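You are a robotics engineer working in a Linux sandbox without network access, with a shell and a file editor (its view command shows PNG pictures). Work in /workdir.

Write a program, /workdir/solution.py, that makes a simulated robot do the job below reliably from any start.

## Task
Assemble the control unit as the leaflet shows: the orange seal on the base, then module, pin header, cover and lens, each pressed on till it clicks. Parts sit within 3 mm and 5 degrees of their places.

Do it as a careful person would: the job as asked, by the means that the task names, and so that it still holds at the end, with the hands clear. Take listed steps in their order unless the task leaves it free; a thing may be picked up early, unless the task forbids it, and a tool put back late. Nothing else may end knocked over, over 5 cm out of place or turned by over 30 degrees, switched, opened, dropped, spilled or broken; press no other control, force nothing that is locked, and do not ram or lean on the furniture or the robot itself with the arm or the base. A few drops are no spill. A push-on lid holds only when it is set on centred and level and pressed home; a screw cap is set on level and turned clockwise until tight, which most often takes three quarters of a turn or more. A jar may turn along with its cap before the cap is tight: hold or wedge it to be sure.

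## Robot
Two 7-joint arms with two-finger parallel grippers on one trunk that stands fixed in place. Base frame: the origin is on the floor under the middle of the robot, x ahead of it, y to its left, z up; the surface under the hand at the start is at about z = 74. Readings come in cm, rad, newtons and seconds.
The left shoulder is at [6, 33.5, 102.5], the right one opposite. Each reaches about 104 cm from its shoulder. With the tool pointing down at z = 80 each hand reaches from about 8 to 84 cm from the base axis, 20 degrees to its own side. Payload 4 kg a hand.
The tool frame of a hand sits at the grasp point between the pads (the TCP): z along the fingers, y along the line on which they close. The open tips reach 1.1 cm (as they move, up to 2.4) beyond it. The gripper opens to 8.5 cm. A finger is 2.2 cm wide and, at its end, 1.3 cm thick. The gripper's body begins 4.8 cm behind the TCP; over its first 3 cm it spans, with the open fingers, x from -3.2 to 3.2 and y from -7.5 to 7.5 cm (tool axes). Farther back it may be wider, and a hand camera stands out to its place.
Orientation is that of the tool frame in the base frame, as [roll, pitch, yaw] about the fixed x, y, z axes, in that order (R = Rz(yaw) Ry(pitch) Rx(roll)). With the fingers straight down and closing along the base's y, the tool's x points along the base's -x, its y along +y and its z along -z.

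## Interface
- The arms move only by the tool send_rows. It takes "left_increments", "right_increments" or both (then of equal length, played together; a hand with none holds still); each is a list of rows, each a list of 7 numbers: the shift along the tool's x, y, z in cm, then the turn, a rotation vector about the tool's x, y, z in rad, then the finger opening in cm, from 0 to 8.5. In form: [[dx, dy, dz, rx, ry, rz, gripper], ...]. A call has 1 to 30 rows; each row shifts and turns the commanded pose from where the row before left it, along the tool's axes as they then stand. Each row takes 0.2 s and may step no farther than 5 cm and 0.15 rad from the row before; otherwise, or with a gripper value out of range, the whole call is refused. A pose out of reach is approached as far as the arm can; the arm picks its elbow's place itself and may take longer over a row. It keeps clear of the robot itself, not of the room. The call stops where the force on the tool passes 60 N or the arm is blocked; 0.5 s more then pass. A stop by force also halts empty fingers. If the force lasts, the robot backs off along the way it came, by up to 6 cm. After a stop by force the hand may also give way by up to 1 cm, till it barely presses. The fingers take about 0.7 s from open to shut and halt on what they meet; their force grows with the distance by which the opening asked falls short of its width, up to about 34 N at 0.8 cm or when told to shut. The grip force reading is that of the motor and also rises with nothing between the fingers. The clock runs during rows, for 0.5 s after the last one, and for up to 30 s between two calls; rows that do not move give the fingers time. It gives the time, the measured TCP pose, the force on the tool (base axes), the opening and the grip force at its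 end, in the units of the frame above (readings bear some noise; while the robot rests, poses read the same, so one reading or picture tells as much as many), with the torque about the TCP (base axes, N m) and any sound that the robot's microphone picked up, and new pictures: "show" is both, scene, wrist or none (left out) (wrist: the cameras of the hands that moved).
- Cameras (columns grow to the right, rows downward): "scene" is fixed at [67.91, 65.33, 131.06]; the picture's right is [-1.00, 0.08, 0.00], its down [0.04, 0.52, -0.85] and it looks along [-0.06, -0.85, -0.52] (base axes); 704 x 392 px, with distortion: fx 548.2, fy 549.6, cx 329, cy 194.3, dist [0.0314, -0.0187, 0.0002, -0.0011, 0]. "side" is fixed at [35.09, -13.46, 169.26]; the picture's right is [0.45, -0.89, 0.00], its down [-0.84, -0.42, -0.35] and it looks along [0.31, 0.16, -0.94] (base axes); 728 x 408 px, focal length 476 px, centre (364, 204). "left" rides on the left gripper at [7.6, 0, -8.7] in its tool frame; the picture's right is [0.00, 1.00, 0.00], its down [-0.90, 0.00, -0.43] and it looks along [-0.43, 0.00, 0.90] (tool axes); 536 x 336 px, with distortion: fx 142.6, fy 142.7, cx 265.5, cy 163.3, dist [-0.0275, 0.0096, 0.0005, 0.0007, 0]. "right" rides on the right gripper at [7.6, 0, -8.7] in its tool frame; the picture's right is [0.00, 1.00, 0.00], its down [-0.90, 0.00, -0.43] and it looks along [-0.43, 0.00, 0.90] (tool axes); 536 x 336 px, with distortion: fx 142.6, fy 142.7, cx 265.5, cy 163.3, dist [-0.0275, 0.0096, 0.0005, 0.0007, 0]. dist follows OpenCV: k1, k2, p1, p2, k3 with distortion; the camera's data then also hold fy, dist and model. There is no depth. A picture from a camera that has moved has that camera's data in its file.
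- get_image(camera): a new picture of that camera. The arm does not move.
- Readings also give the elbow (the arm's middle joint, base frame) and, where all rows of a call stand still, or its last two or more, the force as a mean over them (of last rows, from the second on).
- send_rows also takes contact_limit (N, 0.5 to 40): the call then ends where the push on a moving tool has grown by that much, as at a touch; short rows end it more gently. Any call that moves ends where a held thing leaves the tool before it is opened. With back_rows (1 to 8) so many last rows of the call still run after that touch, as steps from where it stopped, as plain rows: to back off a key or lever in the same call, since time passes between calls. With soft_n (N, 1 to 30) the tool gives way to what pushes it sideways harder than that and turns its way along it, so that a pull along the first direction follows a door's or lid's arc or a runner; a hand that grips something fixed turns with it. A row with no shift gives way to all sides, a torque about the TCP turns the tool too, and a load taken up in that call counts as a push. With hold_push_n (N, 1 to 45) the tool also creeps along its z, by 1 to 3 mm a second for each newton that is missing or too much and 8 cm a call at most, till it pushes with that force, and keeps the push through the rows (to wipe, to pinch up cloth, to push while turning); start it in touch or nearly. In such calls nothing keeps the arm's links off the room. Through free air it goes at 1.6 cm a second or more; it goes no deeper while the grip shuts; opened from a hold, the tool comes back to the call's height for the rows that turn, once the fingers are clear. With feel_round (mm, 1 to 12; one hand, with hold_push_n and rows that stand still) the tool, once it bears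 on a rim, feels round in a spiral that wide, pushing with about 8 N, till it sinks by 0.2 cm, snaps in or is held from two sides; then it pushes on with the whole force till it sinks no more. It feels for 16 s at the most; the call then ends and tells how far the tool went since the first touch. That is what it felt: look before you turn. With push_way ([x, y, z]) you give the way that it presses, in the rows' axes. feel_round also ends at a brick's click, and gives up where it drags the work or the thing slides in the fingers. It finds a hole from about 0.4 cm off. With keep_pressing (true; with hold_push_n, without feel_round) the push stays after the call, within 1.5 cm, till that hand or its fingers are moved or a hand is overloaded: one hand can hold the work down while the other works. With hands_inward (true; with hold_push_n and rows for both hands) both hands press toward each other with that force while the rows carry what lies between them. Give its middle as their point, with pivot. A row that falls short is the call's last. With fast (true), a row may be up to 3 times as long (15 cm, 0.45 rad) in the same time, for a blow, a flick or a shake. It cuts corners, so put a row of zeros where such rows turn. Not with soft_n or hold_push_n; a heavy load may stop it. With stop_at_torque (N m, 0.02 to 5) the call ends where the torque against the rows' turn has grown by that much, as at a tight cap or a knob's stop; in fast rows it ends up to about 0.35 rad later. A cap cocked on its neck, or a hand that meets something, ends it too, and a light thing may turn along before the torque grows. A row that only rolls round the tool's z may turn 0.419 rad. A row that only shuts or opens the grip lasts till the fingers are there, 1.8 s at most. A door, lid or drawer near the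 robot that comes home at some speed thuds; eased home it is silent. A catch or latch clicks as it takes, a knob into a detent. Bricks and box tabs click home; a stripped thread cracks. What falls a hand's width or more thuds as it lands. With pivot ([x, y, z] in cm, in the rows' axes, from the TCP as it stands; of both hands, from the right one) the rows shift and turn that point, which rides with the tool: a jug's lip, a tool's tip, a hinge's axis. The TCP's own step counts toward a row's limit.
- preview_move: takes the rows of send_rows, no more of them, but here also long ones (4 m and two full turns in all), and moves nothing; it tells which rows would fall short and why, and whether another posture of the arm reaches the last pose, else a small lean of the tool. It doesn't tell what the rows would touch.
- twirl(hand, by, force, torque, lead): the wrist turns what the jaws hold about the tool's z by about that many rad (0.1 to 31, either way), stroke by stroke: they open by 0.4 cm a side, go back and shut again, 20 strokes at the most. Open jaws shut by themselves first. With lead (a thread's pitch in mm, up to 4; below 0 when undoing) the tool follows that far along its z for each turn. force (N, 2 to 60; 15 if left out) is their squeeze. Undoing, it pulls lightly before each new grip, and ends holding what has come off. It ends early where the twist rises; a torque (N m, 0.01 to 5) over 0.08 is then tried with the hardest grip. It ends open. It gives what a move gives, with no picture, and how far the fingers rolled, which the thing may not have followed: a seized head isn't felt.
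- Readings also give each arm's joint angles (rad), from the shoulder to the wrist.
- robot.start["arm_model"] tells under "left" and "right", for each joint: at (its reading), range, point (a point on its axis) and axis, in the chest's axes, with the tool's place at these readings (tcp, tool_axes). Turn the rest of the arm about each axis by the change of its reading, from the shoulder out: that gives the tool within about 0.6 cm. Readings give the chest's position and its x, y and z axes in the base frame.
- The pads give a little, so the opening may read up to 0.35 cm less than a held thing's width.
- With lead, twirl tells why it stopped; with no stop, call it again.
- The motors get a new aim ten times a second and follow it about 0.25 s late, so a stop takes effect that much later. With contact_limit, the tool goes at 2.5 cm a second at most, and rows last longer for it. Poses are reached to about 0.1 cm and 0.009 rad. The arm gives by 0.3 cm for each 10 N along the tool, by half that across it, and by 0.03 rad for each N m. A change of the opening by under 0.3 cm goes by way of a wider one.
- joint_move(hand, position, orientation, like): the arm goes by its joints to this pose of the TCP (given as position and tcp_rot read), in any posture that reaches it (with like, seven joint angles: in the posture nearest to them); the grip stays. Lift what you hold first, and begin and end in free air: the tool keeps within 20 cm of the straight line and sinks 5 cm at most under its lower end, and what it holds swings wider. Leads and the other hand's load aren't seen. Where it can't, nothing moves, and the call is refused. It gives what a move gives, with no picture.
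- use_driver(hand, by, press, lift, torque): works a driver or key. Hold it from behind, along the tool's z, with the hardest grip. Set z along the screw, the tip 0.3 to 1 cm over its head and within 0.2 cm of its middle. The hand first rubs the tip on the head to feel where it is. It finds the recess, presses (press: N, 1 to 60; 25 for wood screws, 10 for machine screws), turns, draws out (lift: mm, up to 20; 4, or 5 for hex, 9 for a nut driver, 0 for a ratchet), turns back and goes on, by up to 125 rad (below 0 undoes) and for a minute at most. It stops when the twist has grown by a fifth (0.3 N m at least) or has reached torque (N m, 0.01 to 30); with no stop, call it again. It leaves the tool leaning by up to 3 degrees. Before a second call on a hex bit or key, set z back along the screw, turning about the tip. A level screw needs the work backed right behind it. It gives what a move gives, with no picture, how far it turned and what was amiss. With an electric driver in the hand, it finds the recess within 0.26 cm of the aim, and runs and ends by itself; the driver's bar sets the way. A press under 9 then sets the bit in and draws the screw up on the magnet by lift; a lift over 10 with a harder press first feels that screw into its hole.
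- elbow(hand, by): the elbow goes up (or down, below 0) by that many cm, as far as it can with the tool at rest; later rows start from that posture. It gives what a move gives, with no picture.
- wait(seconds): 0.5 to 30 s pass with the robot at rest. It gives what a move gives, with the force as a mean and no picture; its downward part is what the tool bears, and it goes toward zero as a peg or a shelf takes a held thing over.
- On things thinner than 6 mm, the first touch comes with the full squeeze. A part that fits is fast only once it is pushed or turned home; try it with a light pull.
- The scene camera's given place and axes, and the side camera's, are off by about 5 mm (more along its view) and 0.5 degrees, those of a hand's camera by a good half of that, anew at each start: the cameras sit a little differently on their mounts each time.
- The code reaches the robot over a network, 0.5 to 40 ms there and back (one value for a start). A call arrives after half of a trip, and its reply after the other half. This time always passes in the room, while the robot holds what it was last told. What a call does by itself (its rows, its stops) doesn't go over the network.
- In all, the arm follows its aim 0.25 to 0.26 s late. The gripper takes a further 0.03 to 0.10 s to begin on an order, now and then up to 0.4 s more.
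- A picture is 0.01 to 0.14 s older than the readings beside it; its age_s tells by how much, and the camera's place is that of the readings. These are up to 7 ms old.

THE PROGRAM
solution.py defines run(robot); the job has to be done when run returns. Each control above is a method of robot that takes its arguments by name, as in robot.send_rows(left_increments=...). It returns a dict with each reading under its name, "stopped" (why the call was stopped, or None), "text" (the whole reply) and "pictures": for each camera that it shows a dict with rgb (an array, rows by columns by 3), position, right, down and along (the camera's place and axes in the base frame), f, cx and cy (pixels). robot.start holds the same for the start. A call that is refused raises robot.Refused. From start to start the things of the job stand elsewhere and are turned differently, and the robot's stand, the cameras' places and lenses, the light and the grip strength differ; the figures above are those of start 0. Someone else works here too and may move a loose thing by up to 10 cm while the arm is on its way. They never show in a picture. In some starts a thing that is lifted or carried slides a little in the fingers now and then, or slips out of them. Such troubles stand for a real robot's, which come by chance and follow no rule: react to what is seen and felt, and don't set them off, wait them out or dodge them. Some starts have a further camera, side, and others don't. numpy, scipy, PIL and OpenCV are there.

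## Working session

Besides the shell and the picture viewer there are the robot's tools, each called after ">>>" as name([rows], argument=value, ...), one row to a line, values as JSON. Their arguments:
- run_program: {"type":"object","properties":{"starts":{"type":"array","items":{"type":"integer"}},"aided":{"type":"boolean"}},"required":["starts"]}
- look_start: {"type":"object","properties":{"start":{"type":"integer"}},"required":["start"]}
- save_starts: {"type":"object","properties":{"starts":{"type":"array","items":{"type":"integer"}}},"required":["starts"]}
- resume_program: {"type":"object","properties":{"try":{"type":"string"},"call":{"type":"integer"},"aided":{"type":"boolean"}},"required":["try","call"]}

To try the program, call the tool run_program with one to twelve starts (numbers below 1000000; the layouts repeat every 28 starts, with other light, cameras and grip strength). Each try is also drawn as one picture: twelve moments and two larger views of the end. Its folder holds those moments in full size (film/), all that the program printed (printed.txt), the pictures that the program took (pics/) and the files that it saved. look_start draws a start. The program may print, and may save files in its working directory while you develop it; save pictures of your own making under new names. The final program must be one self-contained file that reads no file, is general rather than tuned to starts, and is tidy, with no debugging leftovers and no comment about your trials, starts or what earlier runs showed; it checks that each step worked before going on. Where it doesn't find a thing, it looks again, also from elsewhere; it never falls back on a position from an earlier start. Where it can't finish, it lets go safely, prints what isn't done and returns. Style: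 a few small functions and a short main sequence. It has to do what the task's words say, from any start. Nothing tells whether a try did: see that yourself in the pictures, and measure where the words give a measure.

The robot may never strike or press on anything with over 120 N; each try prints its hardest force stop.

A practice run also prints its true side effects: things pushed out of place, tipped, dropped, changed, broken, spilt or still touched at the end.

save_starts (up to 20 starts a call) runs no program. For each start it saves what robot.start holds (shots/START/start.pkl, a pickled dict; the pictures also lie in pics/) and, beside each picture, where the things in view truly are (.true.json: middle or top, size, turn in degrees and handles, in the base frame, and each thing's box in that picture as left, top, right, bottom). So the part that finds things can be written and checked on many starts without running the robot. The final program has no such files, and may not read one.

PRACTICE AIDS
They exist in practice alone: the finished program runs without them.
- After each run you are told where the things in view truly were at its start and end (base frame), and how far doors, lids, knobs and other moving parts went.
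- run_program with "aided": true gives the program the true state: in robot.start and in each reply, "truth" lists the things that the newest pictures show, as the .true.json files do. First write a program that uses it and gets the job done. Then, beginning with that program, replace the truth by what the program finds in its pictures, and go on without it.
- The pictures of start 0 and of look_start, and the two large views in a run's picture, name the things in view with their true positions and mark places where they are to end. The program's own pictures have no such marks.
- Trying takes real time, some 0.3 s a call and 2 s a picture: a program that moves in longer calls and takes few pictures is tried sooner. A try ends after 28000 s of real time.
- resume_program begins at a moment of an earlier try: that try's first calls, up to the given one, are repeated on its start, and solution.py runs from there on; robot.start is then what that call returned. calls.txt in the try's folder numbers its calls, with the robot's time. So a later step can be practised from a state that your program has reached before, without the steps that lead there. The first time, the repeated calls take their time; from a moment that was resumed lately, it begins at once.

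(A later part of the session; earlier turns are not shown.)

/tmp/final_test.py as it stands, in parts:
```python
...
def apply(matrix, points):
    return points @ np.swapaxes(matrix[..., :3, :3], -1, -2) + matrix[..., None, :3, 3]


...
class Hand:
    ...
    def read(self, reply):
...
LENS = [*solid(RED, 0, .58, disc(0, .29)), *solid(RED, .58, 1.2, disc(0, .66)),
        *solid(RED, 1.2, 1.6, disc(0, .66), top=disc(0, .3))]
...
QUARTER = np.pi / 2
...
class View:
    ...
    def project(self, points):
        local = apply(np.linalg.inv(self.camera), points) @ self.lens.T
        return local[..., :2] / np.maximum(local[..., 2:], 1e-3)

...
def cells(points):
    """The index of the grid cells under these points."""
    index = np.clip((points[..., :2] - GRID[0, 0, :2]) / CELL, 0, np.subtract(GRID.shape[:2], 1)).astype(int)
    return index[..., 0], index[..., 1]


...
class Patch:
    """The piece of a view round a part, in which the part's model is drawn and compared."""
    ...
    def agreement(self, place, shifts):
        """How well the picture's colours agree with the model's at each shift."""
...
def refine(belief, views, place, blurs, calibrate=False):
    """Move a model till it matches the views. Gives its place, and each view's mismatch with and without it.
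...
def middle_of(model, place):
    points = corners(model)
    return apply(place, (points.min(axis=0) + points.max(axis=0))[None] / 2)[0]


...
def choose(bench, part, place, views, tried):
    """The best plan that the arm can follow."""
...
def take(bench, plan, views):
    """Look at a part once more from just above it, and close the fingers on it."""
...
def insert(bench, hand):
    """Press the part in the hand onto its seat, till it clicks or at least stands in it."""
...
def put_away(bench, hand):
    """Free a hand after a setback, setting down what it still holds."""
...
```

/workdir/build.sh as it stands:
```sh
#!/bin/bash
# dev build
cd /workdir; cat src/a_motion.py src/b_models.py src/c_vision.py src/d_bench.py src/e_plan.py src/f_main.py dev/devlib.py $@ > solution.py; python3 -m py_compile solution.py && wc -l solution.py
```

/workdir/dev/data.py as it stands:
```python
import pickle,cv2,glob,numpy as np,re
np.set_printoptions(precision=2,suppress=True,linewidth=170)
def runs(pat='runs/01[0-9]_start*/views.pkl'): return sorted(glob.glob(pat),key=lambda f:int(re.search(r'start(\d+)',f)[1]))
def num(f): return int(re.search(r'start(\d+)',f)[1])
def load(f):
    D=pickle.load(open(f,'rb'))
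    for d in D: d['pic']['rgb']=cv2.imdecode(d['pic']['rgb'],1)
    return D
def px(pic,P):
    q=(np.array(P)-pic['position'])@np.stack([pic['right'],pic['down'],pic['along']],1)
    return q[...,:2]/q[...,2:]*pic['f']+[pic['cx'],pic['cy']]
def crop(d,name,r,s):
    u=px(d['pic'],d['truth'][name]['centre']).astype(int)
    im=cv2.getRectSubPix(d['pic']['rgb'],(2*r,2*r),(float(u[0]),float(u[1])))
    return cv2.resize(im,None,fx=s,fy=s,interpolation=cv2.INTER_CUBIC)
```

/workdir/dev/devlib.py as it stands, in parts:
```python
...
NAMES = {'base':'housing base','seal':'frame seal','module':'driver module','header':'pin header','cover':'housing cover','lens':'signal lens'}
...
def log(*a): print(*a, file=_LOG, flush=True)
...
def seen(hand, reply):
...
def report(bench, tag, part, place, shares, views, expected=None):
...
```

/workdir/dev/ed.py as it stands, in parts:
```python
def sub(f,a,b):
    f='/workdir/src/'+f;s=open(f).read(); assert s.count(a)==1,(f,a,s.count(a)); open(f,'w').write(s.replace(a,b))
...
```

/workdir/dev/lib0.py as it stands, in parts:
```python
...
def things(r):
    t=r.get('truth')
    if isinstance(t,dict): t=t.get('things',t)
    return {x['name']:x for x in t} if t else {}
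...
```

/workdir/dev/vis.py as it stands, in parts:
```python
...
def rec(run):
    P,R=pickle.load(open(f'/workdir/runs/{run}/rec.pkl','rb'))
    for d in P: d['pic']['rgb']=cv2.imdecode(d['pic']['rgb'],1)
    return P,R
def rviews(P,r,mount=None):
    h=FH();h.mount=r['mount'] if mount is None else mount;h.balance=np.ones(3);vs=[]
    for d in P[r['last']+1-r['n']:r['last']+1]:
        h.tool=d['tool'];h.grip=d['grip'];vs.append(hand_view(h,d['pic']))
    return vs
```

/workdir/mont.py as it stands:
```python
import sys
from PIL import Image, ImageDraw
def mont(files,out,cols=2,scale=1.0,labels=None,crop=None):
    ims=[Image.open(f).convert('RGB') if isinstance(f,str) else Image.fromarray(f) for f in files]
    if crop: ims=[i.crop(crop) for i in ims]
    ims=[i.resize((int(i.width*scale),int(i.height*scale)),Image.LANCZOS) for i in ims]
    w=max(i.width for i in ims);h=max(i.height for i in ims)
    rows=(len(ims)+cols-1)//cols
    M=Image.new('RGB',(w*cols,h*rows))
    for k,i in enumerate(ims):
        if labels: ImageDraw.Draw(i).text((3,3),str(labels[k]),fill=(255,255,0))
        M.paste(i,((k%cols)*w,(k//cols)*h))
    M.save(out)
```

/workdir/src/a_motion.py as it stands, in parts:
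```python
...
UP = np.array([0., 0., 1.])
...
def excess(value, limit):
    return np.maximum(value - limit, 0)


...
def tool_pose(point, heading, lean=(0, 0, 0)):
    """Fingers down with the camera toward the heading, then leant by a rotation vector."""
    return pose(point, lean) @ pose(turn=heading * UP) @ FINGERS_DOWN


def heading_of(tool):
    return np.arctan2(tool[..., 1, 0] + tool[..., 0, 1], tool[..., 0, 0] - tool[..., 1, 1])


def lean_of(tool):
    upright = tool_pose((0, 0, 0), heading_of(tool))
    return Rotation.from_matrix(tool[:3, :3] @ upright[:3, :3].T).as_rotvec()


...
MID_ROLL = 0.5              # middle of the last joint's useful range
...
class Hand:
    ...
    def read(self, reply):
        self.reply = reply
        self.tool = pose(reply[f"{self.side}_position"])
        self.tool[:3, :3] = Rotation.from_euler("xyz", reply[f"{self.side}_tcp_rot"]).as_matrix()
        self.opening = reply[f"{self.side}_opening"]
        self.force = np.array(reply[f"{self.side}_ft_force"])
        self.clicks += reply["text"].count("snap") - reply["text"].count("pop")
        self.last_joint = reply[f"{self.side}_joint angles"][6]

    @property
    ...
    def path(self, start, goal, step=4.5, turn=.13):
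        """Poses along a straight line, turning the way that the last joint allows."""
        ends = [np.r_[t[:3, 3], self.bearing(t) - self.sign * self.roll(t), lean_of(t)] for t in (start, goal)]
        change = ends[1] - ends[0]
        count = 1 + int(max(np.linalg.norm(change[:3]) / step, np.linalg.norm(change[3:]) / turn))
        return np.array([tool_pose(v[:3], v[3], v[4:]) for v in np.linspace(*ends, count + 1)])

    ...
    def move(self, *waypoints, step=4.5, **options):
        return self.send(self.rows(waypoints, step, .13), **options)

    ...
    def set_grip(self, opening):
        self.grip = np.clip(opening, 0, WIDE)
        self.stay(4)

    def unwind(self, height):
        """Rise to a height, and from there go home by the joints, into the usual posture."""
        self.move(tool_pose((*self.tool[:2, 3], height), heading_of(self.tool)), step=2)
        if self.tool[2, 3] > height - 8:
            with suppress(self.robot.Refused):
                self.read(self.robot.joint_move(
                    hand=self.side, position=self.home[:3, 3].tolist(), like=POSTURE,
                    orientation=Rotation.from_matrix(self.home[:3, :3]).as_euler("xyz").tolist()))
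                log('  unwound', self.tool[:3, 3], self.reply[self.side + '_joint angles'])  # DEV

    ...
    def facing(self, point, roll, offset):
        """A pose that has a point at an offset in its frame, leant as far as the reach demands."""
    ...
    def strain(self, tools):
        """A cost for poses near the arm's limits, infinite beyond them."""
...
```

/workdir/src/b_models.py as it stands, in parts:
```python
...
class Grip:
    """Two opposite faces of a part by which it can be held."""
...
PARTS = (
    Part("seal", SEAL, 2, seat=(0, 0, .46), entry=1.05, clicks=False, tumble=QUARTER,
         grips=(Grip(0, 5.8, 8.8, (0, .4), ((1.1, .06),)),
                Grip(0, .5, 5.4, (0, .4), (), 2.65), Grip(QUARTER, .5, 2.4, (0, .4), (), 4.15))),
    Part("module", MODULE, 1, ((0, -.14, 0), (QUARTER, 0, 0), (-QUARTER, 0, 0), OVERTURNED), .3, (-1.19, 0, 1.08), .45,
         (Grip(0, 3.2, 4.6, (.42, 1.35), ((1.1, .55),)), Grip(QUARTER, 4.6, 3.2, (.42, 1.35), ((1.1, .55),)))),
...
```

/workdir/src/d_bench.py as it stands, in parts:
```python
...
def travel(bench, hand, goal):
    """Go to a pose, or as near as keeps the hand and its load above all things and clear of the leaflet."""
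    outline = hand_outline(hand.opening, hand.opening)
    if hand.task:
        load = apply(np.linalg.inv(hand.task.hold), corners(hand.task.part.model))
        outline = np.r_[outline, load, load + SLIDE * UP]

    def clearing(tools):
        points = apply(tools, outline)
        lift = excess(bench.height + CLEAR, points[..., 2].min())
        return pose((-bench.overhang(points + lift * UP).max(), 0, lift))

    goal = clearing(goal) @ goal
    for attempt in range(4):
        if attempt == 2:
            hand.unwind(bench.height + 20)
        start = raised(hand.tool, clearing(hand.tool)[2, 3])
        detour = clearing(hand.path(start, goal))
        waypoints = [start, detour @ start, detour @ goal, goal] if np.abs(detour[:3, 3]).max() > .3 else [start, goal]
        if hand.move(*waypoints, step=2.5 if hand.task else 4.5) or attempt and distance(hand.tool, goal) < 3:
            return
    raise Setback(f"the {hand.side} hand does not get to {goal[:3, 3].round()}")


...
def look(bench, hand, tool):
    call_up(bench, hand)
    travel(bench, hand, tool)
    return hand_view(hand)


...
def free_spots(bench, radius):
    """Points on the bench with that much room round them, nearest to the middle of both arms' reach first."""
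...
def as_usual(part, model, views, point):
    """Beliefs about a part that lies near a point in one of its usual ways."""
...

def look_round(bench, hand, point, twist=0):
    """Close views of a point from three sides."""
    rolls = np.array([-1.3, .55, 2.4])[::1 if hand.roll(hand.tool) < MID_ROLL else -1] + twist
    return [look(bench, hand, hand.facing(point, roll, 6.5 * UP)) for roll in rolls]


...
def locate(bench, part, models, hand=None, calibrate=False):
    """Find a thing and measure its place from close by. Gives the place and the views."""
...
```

```bash
cd /workdir; for s in 16 17; do grep -B4 -A8 "missed the cover" runs/021_start$s/log.txt | grep -v "locate base" | sed -e 's/  */ /g' | cut -c1-170; echo ---; done
```

```text
locate cover r #52 at [ 65.73 -16.72 75.27] yaw 89 tilt 176.4 share [0.72 0.73 0.73] | err [-0.07 -0.02 -0.23] yaw -1 true tilt 177
PLAN cover cost 6.51 right width 5.5 hold [-0.86 0. 0.35] lean 66/53 roll 1.8/-1.0 direct False [868s real]
hover cover r #59 at [ 65.73 -16.7 75.31] yaw 90 tilt 175.8 share [0.7 0.71 0.73 0.74] | err [-0.07 0. -0.19] yaw -0 true tilt 177
 took 5.93 [0.01 0.03 0.01] [ 0.4 -0.4 0. ] 36.6
SETBACK the fingers missed the cover
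locate base r #62 at [60.6 -2.6 74.76] yaw -180 tilt 0.2 share [0.76 0.81 0.8 ] | err [-0.1 -0. 0.05] yaw 0 true tilt 0
sits cover r #62 at [60.57 -2.56 75.32] yaw 180 tilt 2.7 share [0. 0. 0.] | err [-5.23 14.04 -0.17] yaw 90 true tilt 177 | vs expected [ 0.03 0.03 -1.04] [ 2.7 0.3 -0.4]
locate cover r #65 at [ 65.73 -16.68 75.33] yaw 89 tilt 176.8 share [0.71 0.7 0.65] | err [-0.07 -0.08 -0.17] yaw -1 true tilt 177
PLAN cover cost 6.70 right width 5.5 hold [-1.88 0. 0.35] lean 67/53 roll 1.8/-1.0 direct False [1028s real]
hover cover r #72 at [ 65.73 -16.67 75.34] yaw 90 tilt 176.3 share [0.71 0.68 0.67 0.75] | err [-0.07 -0.07 -0.16] yaw -0 true tilt 177
 took 5.53 [ 0.01 -0.01 0.02] [-0.3 0.3 0.5] 20.9
 pushed [ 0.01 -0.05 -0.1 ] 2.3 2 None
 moved housing cover [65.8, -16.6, 75.5] -> [56.7, -15.6, 75.5] 119.0 0
---
locate cover l #59 at [49.86 14.22 75.29] yaw -90 tilt 176.7 share [0.7 0.7 0.77] | err [ 0.06 -0.08 -0.22] yaw -0 true tilt 177
PLAN cover cost 6.30 left width 5.5 hold [-0.86 0. 0.35] lean 67/53 roll 1.8/1.4 direct False [971s real]
hover cover l #66 at [49.85 14.21 75.29] yaw -90 tilt 176.6 share [0.7 0.7 0.76 0.79] | err [ 0.05 -0.09 -0.21] yaw -0 true tilt 177
 took 5.97 [ 0. -0.01 -0.02] [-0.8 -0.3 -0.3] 22.5
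SETBACK the fingers missed the cover
locate base r #69 at [ 59.35 -11.93 74.76] yaw 45 tilt 0.1 share [0.77 0.76 0.74] | err [-0.05 -0.03 0.05] yaw -1 true tilt 0
sits cover r #69 at [ 59.38 -11.87 75.53] yaw 46 tilt 2.7 share [0. 0. 0.] | err [ 9.48 -26.07 0.04] yaw 136 true tilt 177 | vs expected [ 0.02 0.07 -0.83] [2.2 1.5 0.2]
locate cover l #72 at [49.87 14.09 75.34] yaw -91 tilt 176.3 share [0.7 0.62 0.66] | err [-0.03 -0.11 -0.16] yaw -1 true tilt 177
PLAN cover cost 6.92 left width 5.5 hold [-0.56 0. -0.03] lean 48/71 roll -1.5/-1.3 direct False [1185s real]
hover cover l #79 at [49.87 14.09 75.37] yaw -91 tilt 175.8 share [0.7 0.61 0.65 0.58] | err [-0.03 -0.11 -0.14] yaw -1 true tilt 177
 took 5.54 [-0.03 0. -0.05] [-0.1 0.2 1.1] 14.4
 > left 870s [56.15 -0.17 77.98] stopped in row 4 (left hand): touch
 pushed [-0.06 -0.02 -0.01] 0.7 1 stopped in row 4 (left hand): the force on the tool changed by as much as was asked; the commanded pose now lies on the row's line, as f
---
```

```bash
cd /workdir; cat dev/ed.py; python3 - <<'EOF'
import sys; sys.path.insert(0,'dev')
from ed import *
sub('src/a_motion.py','''        self.last_joint = reply[f"{self.side}_joint angles"][6]
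''','''        *_, self.wrist_bend, self.last_joint = reply[f"{self.side}_joint angles"]
''')
sub('src/a_motion.py','''        """Rise to a height, and from there go home by the joints, into the usual posture."""
        self.move(tool_pose((*self.tool[:2, 3], height), heading_of(self.tool)), step=2)
''','''        """Rise to a height, turning the last joint off its stop, and go home by the joints into the usual posture."""
        self.move(tool_pose((*self.tool[:2, 3], height), heading_of(self.tool) + self.sign * self.last_joint / 4), step=2)
''')
sub('src/d_bench.py','''        if attempt == 2:
            hand.unwind''','''        if attempt == 2 or attempt == 0 and hand.wrist_bend < 0 and not hand.task:
            hand.unwind''')
sub('src/b_models.py','Grip(0, 5.8, 8.8, (0, .4), ((1.1, .06),))','Grip(0, 5.8, 8.8, (0, .4), ((1.1, -.24),))')
sub('src/d_bench.py','''def look_round(bench, hand, point, twist=0):
    """Close views of a point from three sides."""
    rolls = np.array([-1.3, .55, 2.4])[::1 if hand.roll(hand.tool) < MID_ROLL else -1] + twist
    return [look(bench, hand, hand.facing(point, roll, 6.5 * UP)) for roll in rolls]
''','''def look_round(bench, hand, point, twist=0, aside=0):
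    """Close views of a point from three sides, with the hand that far beside it."""
    views = []
    for roll in np.array([-1.3, .55, 2.4])[::1 if hand.roll(hand.tool) < MID_ROLL else -1] + twist:
        tools = np.array([hand.facing(point, roll, np.array([0, y, 6.5])) for y in (aside, -aside)])
        cost = hand.strain(tools) + excess(bench.beyond[cells(tools[:, :3, 3])], -12) - 20 * -tools[:, 2, 2]
        views.append(look(bench, hand, tools[cost.argmin()]))
    return views
''')
EOF
cat > dev/x6.py <<'EOF'

# scenario: lens data
import os
_START = int(os.getcwd().split('start')[-1]); _RNG = np.random.default_rng(_START)
def assemble(bench):
    part = PARTS[4]
    for cycle in range(6):
        try:
            place, views = locate(bench, part, [part.model]); hand = views[0].hand; point = middle_of(part.model, place)
            more = look_round(bench, hand, point, 0, 12) + look_round(bench, hand, point, 0, 19)
            report(bench, 'data', part, place, np.zeros(1), views + more)
            if cycle == 5: break
            t = _TRUTH[NAMES['lens']]
            plan = choose(bench, part, place, views, [])
            take(bench, plan, views); hand = plan.hand
            spots = free_spots(bench, 4); spots = spots[(spots[:, 1] * hand.sign > -8) & (bench.beyond[cells(spots)] < -12) & (spots[:, 0] > 44) & (np.abs(spots[:, 1]) < 30)]
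            goal = hand.tool.copy() if np.linalg.norm(lean_of(hand.tool)) < .3 else plan.goal @ plan.hold
            goal[:3, 3] = spots[_RNG.integers(len(spots))]
            travel(bench, hand, goal); log('SCENARIO drop', hand.tool[:3, 3])
            hand.set_grip(hand.opening + 1.5)
        except Setback as e:
            log('SETBACK', e)
        for hand in bench.hands: put_away(bench, hand)
        bench.points['lens'] = np.array(things(seen(hand, hand.robot.get_image(camera=hand.side))).get(NAMES['lens'], dict(centre=bench.points['lens']))['centre'])
EOF
./build.sh dev/x6.py
```

```text
def sub(f,a,b):
    f='/workdir/src/'+f;s=open(f).read(); assert s.count(a)==1,(f,a,s.count(a)); open(f,'w').write(s.replace(a,b))
def swap(f,start,end,new):
    f='/workdir/src/'+f;s=open(f).read();a=s.index(start);b=s.index(end,a+1) if end else len(s);open(f,'w').write(s[:a]+new+s[b:])
1288 solution.pyTraceback (most recent call last):
  File "<stdin>", line 3, in <module>
  File "/workdir/dev/ed.py", line 2, in sub
    f='/workdir/src/'+f;s=open(f).read(); assert s.count(a)==1,(f,a,s.count(a)); open(f,'w').write(s.replace(a,b))
                          ~~~~^^^
FileNotFoundError: [Errno 2] No such file or directory: '/workdir/src/src/a_motion.py'
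```

```bash
cd /workdir; python3 - <<'EOF'
import sys; sys.path.insert(0,'dev')
from ed import *
sub('a_motion.py','''        self.last_joint = reply[f"{self.side}_joint angles"][6]
''','''        *_, self.wrist_bend, self.last_joint = reply[f"{self.side}_joint angles"]
''')
sub('a_motion.py','''        """Rise to a height, and from there go home by the joints, into the usual posture."""
        self.move(tool_pose((*self.tool[:2, 3], height), heading_of(self.tool)), step=2)
''','''        """Rise to a height, turning the last joint off its stop, and go home by the joints into the usual posture."""
        self.move(tool_pose((*self.tool[:2, 3], height), heading_of(self.tool) + self.sign * self.last_joint / 4), step=2)
''')
sub('d_bench.py','''        if attempt == 2:
            hand.unwind''','''        if attempt == 2 or attempt == 0 and hand.wrist_bend < 0 and not hand.task:
            hand.unwind''')
sub('b_models.py','Grip(0, 5.8, 8.8, (0, .4), ((1.1, .06),))','Grip(0, 5.8, 8.8, (0, .4), ((1.1, -.24),))')
sub('d_bench.py','''def look_round(bench, hand, point, twist=0):
    """Close views of a point from three sides."""
    rolls = np.array([-1.3, .55, 2.4])[::1 if hand.roll(hand.tool) < MID_ROLL else -1] + twist
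    return [look(bench, hand, hand.facing(point, roll, 6.5 * UP)) for roll in rolls]
''','''def look_round(bench, hand, point, twist=0, aside=0):
    """Close views of a point from three sides, with the hand that far beside it."""
    views = []
    for roll in np.array([-1.3, .55, 2.4])[::1 if hand.roll(hand.tool) < MID_ROLL else -1] + twist:
        tools = np.array([hand.facing(point, roll, np.array([0, y, 6.5])) for y in (aside, -aside)])
        cost = hand.strain(tools) + excess(bench.beyond[cells(tools[:, :3, 3])], -12) + 20 * tools[:, 2, 2]
        views.append(look(bench, hand, tools[cost.argmin()]))
    return views
''')
EOF
./build.sh dev/x6.py; python3 - <<'EOF'
import pickle,numpy as np,glob
# is joint 6 ever negative in ordinary runs?
for f in sorted(glob.glob('/workdir/runs/021_*/rec.pkl'))+sorted(glob.glob('/workdir/runs/016_*/rec.pkl')):
    P,R=pickle.load(open(f,'rb')); q=np.array([p['q'][5] for p in P]); print(f.split('/')[-2],len(q),(q<0).sum(),q.min().round(2),end=' | ')
EOF
```

```text
1292 solution.py
021_start11 165 2 -0.21 | 021_start14 156 34 -1.9 | 021_start15 188 0 0.52 | 021_start16 95 0 0.7 | 021_start17 111 1 -0.0 | 021_start18 84 0 0.41 | 021_start19 115 1 -0.22 | 021_start20 126 2 -0.02 | 021_start21 49 0 0.52 | 021_start22 46 0 0.85 | 021_start23 65 0 0.89 | 021_start7 117 1 -0.13 | 016_start0 49 0 0.79 | 016_start1 53 0 0.79 | 016_start13 46 0 0.38 | 016_start2 82 1 -1.62 | 016_start24 89 0 0.5 | 016_start26 69 0 0.86 | 016_start3 46 0 0.62 | 016_start5 75 0 0.77 | 016_start6 63 0 0.77 | 016_start9 46 0 0.34 | 
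```

```bash
cd /workdir; python3 - <<'EOF'
import sys; sys.path.insert(0,'dev')
from ed import *
sub('d_bench.py','attempt == 0 and hand.wrist_bend < 0 and not hand.task','attempt == 0 and hand.flipped and not hand.task')
sub('a_motion.py','''        *_, self.wrist_bend, self.last_joint = reply[f"{self.side}_joint angles"]
''','''        *_, bend, self.last_joint = reply[f"{self.side}_joint angles"]
        self.flipped = bend < -.5       # the wrist is bent the other way than usual
''')
EOF
./build.sh dev/x6.py
```

```text
1293 solution.py
```

>>> run_program(starts=[4,8,10,12,25,27,11,14,15,29,30,31], aided=true)

```text
start 4: the program ran to its end; ended at 513 s after 360 calls; force stops 0; side effects: none; picture: runs/022_start4/film.png
truly, at the start (base frame, cm): housing base middle [71.0, -6.4, 74.7], turned -118.0 degrees; frame seal middle [57.7, 26.0, 74.2], turned -121.0 degrees; driver module middle [72.2, 5.0, 75.3], turned -10.0 degrees; pin header middle [58.2, -1.5, 75.8], turned 111.0 degrees; housing cover middle [54.5, -28.5, 75.5], turned -47.0 degrees; signal lens middle [57.8, -17.1, 74.8], turned -1.0 degrees; seal rest middle [56.5, 8.0, 74.5], turned -90.0 degrees; lens stand middle [69.5, -29.0, 74.6], turned -90.0 degrees; header stand middle [68.5, 9.0, 74.6], turned -90.0 degrees
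truly, at the end (base frame, cm): housing base middle [71.0, -6.4, 74.7], turned -118.0 degrees; frame seal middle [57.7, 26.0, 74.2], turned -121.0 degrees; driver module middle [72.2, 5.0, 75.3], turned -10.0 degrees; pin header middle [58.2, -1.5, 75.8], turned 111.0 degrees; housing cover middle [54.5, -28.5, 75.5], turned -47.0 degrees; signal lens middle [76.8, 20.2, 74.7], turned 99.0 degrees; lens stand middle [69.5, -29.0, 74.6], turned -90.0 degrees
Not fitted: seal, module, header, cover, lens.

start 8: the program ran to its end; ended at 524 s after 360 calls; force stops 0; side effects: none; picture: runs/022_start8/film.png
truly, at the start (base frame, cm): housing base middle [58.6, -24.5, 74.7], turned 10.0 degrees; frame seal middle [60.3, 13.6, 75.1], turned -36.0 degrees; driver module middle [61.3, 28.8, 74.8], turned -139.0 degrees; pin header middle [60.9, -7.8, 75.8], turned -112.0 degrees; housing cover middle [67.5, -5.4, 75.5], turned -99.0 degrees; signal lens middle [74.2, -3.9, 74.8], turned 152.0 degrees; seal rest middle [56.6, 14.5, 74.5], turned -92.0 degrees; header stand middle [73.5, 14.0, 74.6], turned -90.0 degrees; lens stand middle [74.5, -24.0, 74.6], turned -90.0 degrees
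truly, at the end (base frame, cm): housing base middle [55.1, -33.9, 74.7], turned 18.0 degrees; frame seal middle [60.3, 13.6, 75.1], turned -36.0 degrees; driver module middle [61.3, 28.8, 74.8], turned -139.0 degrees; pin header middle [60.9, -7.8, 75.8], turned -112.0 degrees; housing cover middle [67.5, -5.4, 75.5], turned -99.0 degrees; signal lens middle [69.4, -30.2, 74.7], turned -109.0 degrees
Not fitted: seal, module, header, cover, lens.

start 10: the program ran to its end; ended at 510 s after 348 calls; force stops 0; side effects: none; picture: runs/022_start10/film.png
truly, at the start (base frame, cm): housing base middle [66.5, -1.0, 74.7], turned 166.0 degrees; frame seal middle [53.0, -8.9, 74.2], turned -48.0 degrees; driver module middle [61.7, 28.5, 74.8], turned -174.0 degrees; pin header middle [58.9, 21.3, 75.8], turned 171.0 degrees; housing cover middle [55.8, -24.2, 75.5], turned 168.0 degrees; signal lens middle [61.8, -35.7, 74.8], turned 137.0 degrees; lens stand middle [69.5, -24.0, 74.6], turned -90.0 degrees; seal rest middle [56.5, 13.0, 74.5], turned -90.0 degrees; header stand middle [68.5, 14.0, 74.6], turned -90.0 degrees
truly, at the end (base frame, cm): housing base middle [66.5, -1.0, 74.7], turned 166.0 degrees; frame seal middle [53.0, -8.9, 74.2], turned -48.0 degrees; driver module middle [61.7, 28.5, 74.8], turned -174.0 degrees; pin header middle [58.9, 21.3, 75.8], turned 171.0 degrees; housing cover middle [55.8, -24.2, 75.5], turned 168.0 degrees; signal lens middle [72.2, 28.5, 74.8], turned 72.0 degrees
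Not fitted: seal, module, header, cover, lens.

start 12: the program ran to its end; ended at 569 s after 397 calls; force stops 0; side effects: none; picture: runs/022_start12/film.png
truly, at the start (base frame, cm): housing base middle [65.7, -7.7, 74.7], turned 5.0 degrees; frame seal middle [62.3, -17.2, 74.2], turned -157.0 degrees; driver module middle [72.1, 12.0, 75.4], turned 32.0 degrees; pin header middle [76.2, 0.1, 75.8], turned -173.0 degrees; housing cover middle [51.0, -2.4, 75.5], turned -140.0 degrees; signal lens middle [62.7, -34.9, 74.8], turned -161.0 degrees; seal rest middle [56.5, 8.0, 74.5], turned -90.0 degrees; header stand middle [68.9, 12.3, 74.6], turned -109.0 degrees; lens stand middle [69.5, -29.0, 74.6], turned -90.0 degrees
truly, at the end (base frame, cm): housing base middle [65.7, -7.7, 74.7], turned 5.0 degrees; frame seal middle [62.3, -17.1, 74.2], turned -156.0 degrees; driver module middle [72.1, 12.0, 75.4], turned 32.0 degrees; pin header middle [76.2, 0.1, 75.8], turned -173.0 degrees; housing cover middle [51.0, -2.4, 75.5], turned -140.0 degrees; signal lens middle [56.2, -15.8, 74.6], turned 91.0 degrees; lens stand middle [69.5, -29.0, 74.6], turned -90.0 degrees
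Not fitted: seal, module, header, cover, lens.

start 25: the program ran to its end; ended at 610 s after 392 calls; force stops 0; side effects: none; picture: runs/022_start25/film.png
truly, at the start (base frame, cm): housing base middle [56.1, -8.8, 74.7], turned -84.0 degrees; frame seal middle [65.9, 11.5, 74.2], turned 87.0 degrees; driver module middle [62.6, 35.5, 74.8], turned -158.0 degrees; pin header middle [58.3, 5.7, 75.8], turned -64.0 degrees; housing cover middle [63.8, -23.4, 75.5], turned 96.0 degrees; signal lens middle [74.6, 8.4, 74.8], turned -176.0 degrees; seal rest middle [61.5, 23.0, 74.5], turned -90.0 degrees; lens stand middle [74.5, -14.0, 74.6], turned -90.0 degrees; header stand middle [73.5, 24.0, 74.6], turned -90.0 degrees
truly, at the end (base frame, cm): housing base middle [56.1, -8.8, 74.7], turned -84.0 degrees; frame seal middle [65.9, 11.5, 74.2], turned 87.0 degrees; driver module middle [62.6, 35.5, 74.8], turned -158.0 degrees; pin header middle [58.3, 5.7, 75.8], turned -64.0 degrees; housing cover middle [63.8, -23.4, 75.5], turned 96.0 degrees; signal lens middle [71.3, -21.1, 74.7], turned 14.0 degrees; seal rest middle [61.5, 23.0, 74.5], turned -90.0 degrees
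Not fitted: seal, module, header, cover, lens.

start 27: the program ran to its end; ended at 525 s after 358 calls; force stops 0; side effects: none; picture: runs/022_start27/film.png
truly, at the start (base frame, cm): housing base middle [47.0, -24.6, 74.7], turned 177.0 degrees; frame seal middle [48.0, 12.0, 75.0], turned 78.0 degrees; driver module middle [71.0, 22.4, 74.8], turned 53.0 degrees; pin header middle [60.6, -15.7, 75.8], turned 46.0 degrees; housing cover middle [44.8, -11.9, 75.5], turned 147.0 degrees; signal lens middle [66.6, -2.5, 74.8], turned 168.0 degrees; seal rest middle [51.5, 13.0, 74.5], turned -90.0 degrees; header stand middle [63.5, 14.0, 74.6], turned -90.0 degrees; lens stand middle [64.5, -24.0, 74.6], turned -90.0 degrees; control unit leaflet middle [90.8, -8.3, 87.3], turned -85.0 degrees
truly, at the end (base frame, cm): housing base middle [47.0, -24.6, 74.7], turned 177.0 degrees; frame seal middle [48.0, 12.0, 75.0], turned 78.0 degrees; driver module middle [71.0, 22.4, 74.8], turned 53.0 degrees; pin header middle [60.6, -15.7, 75.8], turned 46.0 degrees; housing cover middle [44.8, -11.9, 75.5], turned 147.0 degrees; signal lens middle [64.3, 31.1, 74.7], turned 1.0 degrees; lens stand middle [64.5, -24.0, 74.6], turned -90.0 degrees
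Not fitted: seal, module, header, cover, lens.

start 11: the program ran to its end; ended at 534 s after 363 calls; force stops 0; side effects: none; picture: runs/022_start11/film.png
truly, at the start (base frame, cm): housing base middle [61.0, 3.6, 74.7], turned -174.0 degrees; frame seal middle [47.7, 7.1, 74.2], turned 118.0 degrees; driver module middle [46.8, 29.6, 74.8], turned -44.0 degrees; pin header middle [69.2, 39.6, 75.8], turned -53.0 degrees; housing cover middle [59.3, -7.0, 75.5], turned 95.0 degrees; signal lens middle [64.1, 15.5, 74.8], turned -63.0 degrees; seal rest middle [56.5, 28.0, 74.5], turned -90.0 degrees; header stand middle [68.5, 29.0, 74.6], turned -90.0 degrees; lens stand middle [69.5, -9.0, 74.6], turned -90.0 degrees; control unit leaflet middle [88.5, 13.0, 87.3], turned -84.0 degrees
truly, at the end (base frame, cm): housing base middle [61.0, 3.6, 74.7], turned -174.0 degrees; frame seal middle [47.7, 7.1, 74.2], turned 118.0 degrees; driver module middle [46.8, 29.6, 74.8], turned -44.0 degrees; pin header middle [69.2, 39.6, 75.8], turned -53.0 degrees; housing cover middle [59.3, -7.0, 75.5], turned 95.0 degrees; signal lens middle [57.5, 20.3, 74.7], turned 77.0 degrees; seal rest middle [56.5, 28.0, 74.5], turned -90.0 degrees; brass stem middle [68.5, -80.5, 77.3], turned -90.0 degrees; header stand middle [68.5, 29.0, 74.6], turned -90.0 degrees; stem stand middle [65.5, -88.0, 74.9], turned -90.0 degrees
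Not fitted: seal, module, header, cover, lens.

start 14: the program ran to its end; ended at 537 s after 373 calls; force stops 0; side effects: none; picture: runs/022_start14/film.png
truly, at the start (base frame, cm): housing base middle [63.0, -12.4, 74.7], turned 151.0 degrees; frame seal middle [60.5, 22.9, 74.2], turned -171.0 degrees; driver module middle [74.3, -13.9, 74.8], turned -116.0 degrees; pin header middle [48.4, -0.1, 75.8], turned -25.0 degrees; housing cover middle [58.1, -32.2, 75.5], turned -143.0 degrees; signal lens middle [57.5, -25.1, 74.8], turned 19.0 degrees; lens stand middle [69.5, -24.0, 74.6], turned -90.0 degrees; seal rest middle [56.5, 13.0, 74.5], turned -90.0 degrees; header stand middle [68.5, 14.0, 74.6], turned -90.0 degrees
truly, at the end (base frame, cm): housing base middle [63.0, -12.4, 74.7], turned 151.0 degrees; frame seal middle [60.5, 22.9, 74.2], turned -171.0 degrees; driver module middle [74.3, -13.9, 74.8], turned -116.0 degrees; pin header middle [48.4, -0.1, 75.8], turned -25.0 degrees; housing cover middle [58.1, -32.2, 75.5], turned -143.0 degrees; signal lens middle [56.6, 0.3, 74.7], turned 179.0 degrees
Not fitted: seal, module, header, cover, lens.

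start 15: the program ran to its end; ended at 465 s after 347 calls; force stops 0; side effects: none; picture: runs/022_start15/film.png
truly, at the start (base frame, cm): housing base middle [57.3, -5.2, 74.7], turned 135.0 degrees; frame seal middle [48.6, 18.2, 74.2], turned -151.0 degrees; driver module middle [69.7, 19.8, 75.3], turned -13.0 degrees; pin header middle [60.2, 30.6, 75.8], turned -127.0 degrees; housing cover middle [60.5, 10.9, 75.5], turned -123.0 degrees; signal lens middle [57.3, -15.2, 74.8], turned 164.0 degrees; seal rest middle [56.5, 23.0, 74.5], turned -90.0 degrees; header stand middle [72.7, 19.3, 74.6], turned -95.0 degrees; lens stand middle [69.5, -14.0, 74.6], turned -90.0 degrees
truly, at the end (base frame, cm): housing base middle [57.3, -5.2, 74.7], turned 135.0 degrees; frame seal middle [48.6, 18.2, 74.2], turned -151.0 degrees; driver module middle [69.7, 19.8, 75.3], turned -13.0 degrees; pin header middle [60.2, 30.6, 75.8], turned -127.0 degrees; housing cover middle [60.5, 10.9, 75.5], turned -123.0 degrees; signal lens middle [68.3, -4.0, 74.8], turned 167.0 degrees; seal rest middle [56.5, 23.0, 74.5], turned -90.0 degrees; brass stem middle [68.5, -85.5, 77.3], turned -90.0 degrees
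Not fitted: seal, module, header, cover, lens.

start 29: the program ran to its end; ended at 515 s after 361 calls; force stops 0; side effects: none; picture: runs/022_start29/film.png
truly, at the start (base frame, cm): housing base middle [56.8, -9.0, 74.7], turned -112.0 degrees; frame seal middle [59.3, 22.5, 74.9], turned -87.0 degrees; driver module middle [63.3, 4.7, 74.8], turned -54.0 degrees; pin header middle [73.2, 2.5, 75.8], turned -35.0 degrees; housing cover middle [48.2, 7.1, 75.5], turned -139.0 degrees; signal lens middle [68.4, -5.3, 74.8], turned 40.0 degrees; seal rest middle [55.7, 24.7, 74.5], turned -96.0 degrees; header stand middle [68.5, 24.0, 74.6], turned -90.0 degrees; lens stand middle [69.5, -14.0, 74.6], turned -90.0 degrees
truly, at the end (base frame, cm): housing base middle [56.8, -9.0, 74.7], turned -112.0 degrees; frame seal middle [59.3, 22.5, 74.9], turned -87.0 degrees; driver module middle [63.3, 4.7, 74.8], turned -54.0 degrees; pin header middle [73.2, 2.5, 75.8], turned -35.0 degrees; housing cover middle [48.2, 7.1, 75.5], turned -139.0 degrees; signal lens middle [65.8, -21.7, 74.8], turned -77.0 degrees; seal rest middle [55.7, 24.7, 74.5], turned -96.0 degrees; brass stem middle [68.5, -85.5, 77.3], turned -90.0 degrees; header stand middle [68.5, 24.0, 74.6], turned -90.0 degrees
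Not fitted: seal, module, header, cover, lens.

start 30: the program ran to its end; ended at 524 s after 369 calls; force stops 0; side effects: none; picture: runs/022_start30/film.png
truly, at the start (base frame, cm): housing base middle [48.8, 6.2, 74.7], turned 42.0 degrees; frame seal middle [67.8, 26.2, 74.5], turned 86.0 degrees; driver module middle [65.3, 16.2, 75.0], turned -89.0 degrees; pin header middle [53.9, -9.1, 75.8], turned -119.0 degrees; housing cover middle [67.6, -30.9, 75.5], turned 52.0 degrees; signal lens middle [66.3, -12.0, 74.8], turned -106.0 degrees; seal rest middle [51.5, 18.0, 74.5], turned -90.0 degrees; lens stand middle [64.5, -19.0, 74.6], turned -90.0 degrees; header stand middle [62.1, 24.3, 74.6], turned -81.0 degrees; control unit leaflet middle [86.6, -11.4, 87.3], turned -95.0 degrees
truly, at the end (base frame, cm): housing base middle [48.8, 6.2, 74.7], turned 42.0 degrees; frame seal middle [67.8, 26.2, 74.5], turned 86.0 degrees; driver module middle [65.3, 16.2, 75.0], turned -89.0 degrees; pin header middle [53.9, -9.1, 75.8], turned -119.0 degrees; housing cover middle [67.6, -30.9, 75.5], turned 52.0 degrees; signal lens middle [62.5, -2.5, 74.7], turned -168.0 degrees; header stand middle [62.1, 24.3, 74.6], turned -81.0 degrees; seal rest middle [51.5, 18.0, 74.5], turned -90.0 degrees
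Not fitted: seal, module, header, cover, lens.

start 31: the program ran to its end; ended at 475 s after 325 calls; force stops 0; side effects: none; picture: runs/022_start31/film.png
truly, at the start (base frame, cm): housing base middle [45.8, -23.9, 74.7], turned 1.0 degrees; frame seal middle [49.8, 25.7, 74.2], turned 60.0 degrees; driver module middle [49.0, 2.2, 74.8], turned -27.0 degrees; pin header middle [50.4, -4.5, 75.8], turned -6.0 degrees; housing cover middle [57.8, -11.4, 75.5], turned 158.0 degrees; signal lens middle [69.7, -25.7, 74.8], turned 97.0 degrees; seal rest middle [51.5, 13.0, 74.5], turned -90.0 degrees; header stand middle [63.5, 14.0, 74.6], turned -90.0 degrees; lens stand middle [64.5, -24.0, 74.6], turned -90.0 degrees
truly, at the end (base frame, cm): housing base middle [45.8, -23.9, 74.7], turned 1.0 degrees; frame seal middle [49.8, 25.7, 74.2], turned 60.0 degrees; driver module middle [49.0, 2.2, 74.8], turned -27.0 degrees; pin header middle [50.4, -4.5, 75.8], turned -6.0 degrees; housing cover middle [57.8, -11.4, 75.5], turned 158.0 degrees; signal lens middle [57.0, 3.6, 74.9], turned -90.0 degrees; lens stand middle [64.5, -24.0, 74.6], turned -90.0 degrees
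Not fitted: seal, module, header, cover, lens.
```

```bash
cd /workdir; cat > dev/lensup.py <<'EOF'
import sys,glob;sys.path.insert(0,'/workdir/dev')
from vis import *
exec(compile(open('/workdir/src/d_bench.py').read(),'d','exec'))
cv2.setNumThreads(1)
np.set_printoptions(precision=1,suppress=True,linewidth=170)
part=PARTS[4]; part.turns=((0,0,0),(0,QUARTER,0),(0,2.83,0))
def scores(views,point):
    out={}
    for belief in as_usual(part,part.model,views,point):
        place,mismatch=refine(belief,views,belief.place,(3,2,2,1.3))
        col=sum(Patch(view,belief.model,place,4).agreement(place,np.zeros((1,3)))[0] for view in views)
        tilt=np.degrees(np.arccos(np.clip(place[2,2],-1,1))); k=0 if tilt<45 else 1 if tilt<130 else 2
        s=np.diff(mismatch).sum()+col
        if s>out.get(k,(-1e9,))[0]: out[k]=(s,place)
    return out
runs=sorted(glob.glob('/workdir/runs/022_*'))[int(sys.argv[1])::2]
for run in runs:
    P,R=rec(run.split('/')[-1])
    for r in R:
        if r['tag']!='data': continue
        vs=rviews(P,r); t=P[r['last']]['truth']['signal lens']; k=0 if t['tilt']<45 else 1 if t['tilt']<130 else 2
        point=np.r_[middle_of(LENS,r['place'])[:2],r['height']]
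        s=f"{run[-7:]} {r['last']:3d} tilt {t['tilt']:3d}"
        for sel in ((0,1,2),(0,1,2,3,4,5),(0,1,2,6,7,8)):
            o=scores([vs[i] for i in sel],point); me=o.get(k,(np.nan,np.eye(4)))
            other=max(v[0] for j,v in o.items() if j!=k)
            err=apply(me[1],.85*UP[None])[0]-t['centre']
            s+=' | %5.0f %5.0f e%.2f t%3.0f'%(me[0],me[0]-other,np.linalg.norm(err),np.degrees(np.arccos(np.clip(me[1][2,2],-1,1))))
        print(s,flush=True)
EOF
(OMP_NUM_THREADS=1 OPENBLAS_NUM_THREADS=1 python3 dev/lensup.py 0 > /tmp/a0 2>&1 &  OMP_NUM_THREADS=1 OPENBLAS_NUM_THREADS=1 python3 dev/lensup.py 1 > /tmp/a1 2>&1; wait); cat /tmp/a0 /tmp/a1 | sort -k4,4n
```

```text
_start4  21 tilt   0 |  2009    16 e0.08 t  0 |  4648   -10 e0.18 t  0 |  5138    61 e0.16 t  0
_start4  32 tilt   0 |  1989     5 e0.11 t  0 |  4687    41 e0.20 t  0 |  5269   223 e0.20 t  1
_start8  24 tilt   0 |  1832    36 e0.14 t  0 |  4386    12 e0.25 t  0 |  4992   152 e0.26 t  0
_start8  35 tilt   0 |  1964     7 e0.10 t  0 |  4566    25 e0.22 t  0 |  5093   158 e0.23 t  0
_start8  46 tilt   0 |  1946    28 e0.07 t  0 |  4345    25 e0.18 t  0 |  4466    36 e0.18 t  0
_start8  60 tilt   0 |  1845    34 e0.17 t  0 |  4427    35 e0.24 t  0 |  5123   131 e0.28 t  0
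start10  21 tilt   0 |  1854    24 e0.08 t  0 |  4252    -6 e0.16 t  0 |  4676   130 e0.18 t  1
start10  43 tilt   0 |  1835    18 e0.15 t  0 |  4342    70 e0.23 t  0 |  4840   240 e0.23 t  1
start11  57 tilt   0 |  1818     9 e0.13 t  0 |  4196   -30 e0.21 t  0 |  4617   103 e0.20 t  1
start12  21 tilt   0 |  1917    12 e0.13 t  0 |  4372    25 e0.22 t  0 |  4794   129 e0.24 t  0
start12  32 tilt   0 |  1880    11 e0.11 t  0 |  4338    23 e0.19 t  0 |  4822   148 e0.18 t  0
start14  21 tilt   0 |  1897     6 e0.14 t  0 |  4408    11 e0.20 t  0 |  4873   121 e0.20 t  0
start15  21 tilt   0 |  1922    -2 e0.15 t  0 |  4472   -38 e0.19 t  0 |  4874    67 e0.19 t  0
start15  32 tilt   0 |  1922     3 e0.09 t  0 |  4429    43 e0.19 t  0 |  5064   179 e0.20 t  1
start15  43 tilt   0 |  1966    -3 e0.05 t  0 |  4543   -13 e0.17 t  0 |  4981   147 e0.14 t  0
start15  54 tilt   0 |  1879     5 e0.09 t  0 |  4327    26 e0.20 t  0 |  4893   121 e0.20 t  1
start15  65 tilt   0 |  1931     9 e0.15 t  0 |  4450    46 e0.20 t  0 |  4834   112 e0.18 t  0
start15  76 tilt   0 |  1911    21 e0.12 t  0 |  4437   -19 e0.21 t  0 |  4974    79 e0.22 t  0
start25  21 tilt   0 |  2118    34 e0.14 t  0 |  5022    88 e0.18 t  1 |  5620   209 e0.14 t  1
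start27  21 tilt   0 |  2128    10 e0.10 t  0 |  4865   -21 e0.22 t  1 |  5471   177 e0.22 t  1
start30  21 tilt   0 |  1928    20 e0.15 t  0 |  4436    28 e0.22 t  0 |  4938   152 e0.22 t  0
start30  32 tilt   0 |  1928    -0 e0.17 t  0 |  4536     2 e0.24 t  0 |  4673    55 e0.19 t  0
start31  21 tilt   0 |  1934     9 e0.08 t  0 |  4413    32 e0.19 t  0 |  4985   139 e0.17 t  0
start29  60 tilt  51 |  1987    10 e0.12 t 87 |  4580    61 e0.09 t 87 |  5086    82 e0.05 t 82
_start4  43 tilt  90 |  2050   170 e0.11 t 88 |  4792   435 e0.15 t 86 |  5011   261 e0.09 t 88
_start4  54 tilt  90 |  2046   120 e0.18 t 89 |  4797   237 e0.17 t 89 |  5260   162 e0.14 t 92
_start4  71 tilt  90 |  2087   101 e0.16 t 86 |  4841   290 e0.14 t 86 |  5361   194 e0.15 t 88
_start4  85 tilt  90 |  1891   143 e0.08 t 86 |  4477   303 e0.04 t 86 |  4891   324 e0.09 t 83
_start8  71 tilt  90 |  2044   148 e0.07 t 88 |  4689   320 e0.10 t 87 |  5086   372 e0.13 t 84
_start8  87 tilt  90 |  2070   147 e0.07 t 89 |  4660   279 e0.07 t 88 |  4769   344 e0.05 t 87
start10  32 tilt  90 |  1969   104 e0.11 t 90 |  4485   239 e0.11 t 87 |  4848   210 e0.12 t 86
start11  46 tilt  90 |  1888   112 e0.11 t 89 |  4526   343 e0.06 t 90 |  4793   260 e0.07 t 92
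start11  68 tilt  90 |  1917   155 e0.09 t 88 |  4465   302 e0.09 t 88 |  5057   343 e0.11 t 84
start11  79 tilt  90 |  1994   149 e0.07 t 88 |  4515   242 e0.09 t 91 |  4855   231 e0.07 t 93
start12  43 tilt  90 |  1845   155 e0.06 t 88 |  4235   210 e0.06 t 91 |  4484   196 e0.06 t 95
start12  60 tilt  90 |  1843   168 e0.08 t 88 |  4269   212 e0.08 t 90 |  4517   215 e0.09 t 93
start12  77 tilt  90 |  1817   175 e0.08 t 88 |  4231   220 e0.07 t 91 |  4481   185 e0.08 t 94
start12  94 tilt  90 |  1898   168 e0.05 t 90 |  4343   244 e0.06 t 93 |  4582   151 e0.07 t 95
start14  32 tilt  90 |  1998    80 e0.11 t 86 |  4672   187 e0.08 t 84 |  4839   226 e0.06 t 85
start14  82 tilt  90 |  1836   103 e0.12 t 88 |  4323   297 e0.10 t 89 |  4468   221 e0.10 t 90
start25  32 tilt  90 |  2257   154 e0.21 t 89 |  5199   395 e0.21 t 86 |  5693   396 e0.22 t 84
start25  48 tilt  90 |  2274   126 e0.16 t 88 |  5192   335 e0.19 t 87 |  5742   406 e0.20 t 84
start25  65 tilt  90 |  2306   146 e0.12 t 89 |  5301   373 e0.12 t 85 |  5663   327 e0.14 t 84
start25  82 tilt  90 |  2012   131 e0.08 t 89 |  4737   397 e0.06 t 89 |  4891   314 e0.09 t 89
start25  96 tilt  90 |  1939    79 e0.13 t 90 |  4575   215 e0.09 t 87 |  5159   257 e0.10 t 88
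start27  32 tilt  90 |  2118   120 e0.12 t 87 |  4932   200 e0.05 t 83 |  5078   173 e0.07 t 84
start27  46 tilt  90 |  2092   127 e0.19 t 89 |  4816   220 e0.16 t 89 |  5374   438 e0.19 t 84
start27  68 tilt  90 |  1965   120 e0.13 t 88 |  4518   243 e0.11 t 86 |  4899   274 e0.11 t 84
start27  79 tilt  90 |  2169   154 e0.06 t 88 |  4996   341 e0.09 t 87 |  5389   317 e0.10 t 84
start29  21 tilt  90 |  2426   240 e0.10 t 85 |  5024   481 e0.13 t 84 |  5124   390 e0.11 t 84
start29  35 tilt  90 |  1977   115 e0.21 t 89 |  4663   302 e0.20 t 84 |  5218   258 e0.18 t 83
start29  49 tilt  90 |  1913   137 e0.16 t 88 |  4444   354 e0.17 t 85 |  4769   373 e0.20 t 84
start30  46 tilt  90 |  1895   118 e0.11 t 89 |  4543   235 e0.16 t 84 |  4987   182 e0.15 t 83
start30  85 tilt  90 |  2039   135 e0.12 t 88 |  4604   258 e0.11 t 88 |  5015   202 e0.10 t 90
start31  32 tilt  90 |  2038   130 e0.16 t 89 |  4607   251 e0.12 t 87 |  5066   180 e0.11 t 90
start31  43 tilt  90 |  1975   103 e0.15 t 89 |  4453   216 e0.13 t 85 |  4842   157 e0.13 t 83
start31  57 tilt  90 |  2033   125 e0.13 t 90 |  4624   277 e0.12 t 87 |  5044   236 e0.11 t 87
start31  68 tilt 124 |  1975    72 e0.12 t 89 |  4573    90 e0.13 t 91 |  4696   -33 e0.13 t103
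start14  71 tilt 162 |  1969   -27 e0.16 t164 |  4404    20 e0.17 t165 |  4954    31 e0.19 t165
start27  57 tilt 162 |  1972     6 e0.15 t164 |  4662    21 e0.10 t167 |  4819   -19 e0.18 t161
start31  79 tilt 162 |  1938     6 e0.13 t163 |  4522    21 e0.18 t165 |  4716    56 e0.18 t164
start11  35 tilt 163 |  1811   -11 e0.10 t164 |  4212    15 e0.12 t168 |  4680   -57 e0.15 t166
start10  54 tilt 180 |  1407    -0 e0.09 t165 |  3935   -20 e0.10 t168 |  4448   -34 e0.15 t169
start10  65 tilt 180 |  1486   -25 e0.16 t166 |  4090     1 e0.13 t167 |  4523    53 e0.11 t169
start10  76 tilt 180 |  1534   -28 e0.15 t165 |  4189   -39 e0.13 t167 |  4694   -13 e0.16 t170
start11  24 tilt 180 |  1452   -25 e0.06 t165 |  3937   -18 e0.08 t166 |  4310   -36 e0.06 t167
start14  46 tilt 180 |  1684     4 e0.11 t164 |  4273    15 e0.10 t168 |  4884     5 e0.08 t171
start14  57 tilt 180 |  1573   -17 e0.13 t164 |  4191   -11 e0.16 t167 |  4694   -43 e0.12 t171
start29  71 tilt 180 |  1608   -29 e0.13 t165 |  4277     8 e0.16 t166 |  4880    39 e0.15 t170
start29  82 tilt 180 |  1497   -29 e0.12 t166 |  4160    -2 e0.14 t170 |  4492    -9 e0.14 t172
start30  60 tilt 180 |  1216   -10 e0.17 t164 |  3072   -59 e0.12 t166 |  3604   -61 e0.08 t168
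start30  74 tilt 180 |  1475   -27 e0.13 t165 |  4008   -19 e0.13 t167 |  4470   -16 e0.11 t170
```

```bash
cd /workdir; cat > dev/lensshow.py <<'EOF'
import sys,glob;sys.path.insert(0,'/workdir/dev')
from vis import *
ims=[];labels=[]
for a in sys.argv[1:]:
    s,k=a.split(':');P,R=rec(f'022_start{s}');r=[r for r in R if r['tag']=='data' and r['last']==int(k)][0]
    vs=rviews(P,r);t=P[r['last']]['truth']['signal lens']
    for v in [vs[1]]+vs[6:]:
        c=np.array([t['centre']]);p=v.project(c)[0];up=v.project(c+UP)[0]-p;ang=np.arctan2(up[0],-up[1]);sc=7.
        M=sc*np.array([[np.cos(ang),np.sin(ang)],[-np.sin(ang),np.cos(ang)]]);M=np.c_[M,np.array([130,130])-M@p]
        ims.append(cv2.warpAffine(np.clip(v.rgb*1.3,0,255).astype(np.uint8),M,(260,260),flags=cv2.INTER_CUBIC));labels.append(f"{s} {k} t{t['tilt']}")
mont(ims,'pics/m.png',4,labels=labels)
EOF
python3 dev/lensshow.py 25:21 30:60 10:54 14:57 27:57
```

```text
(no output)
```

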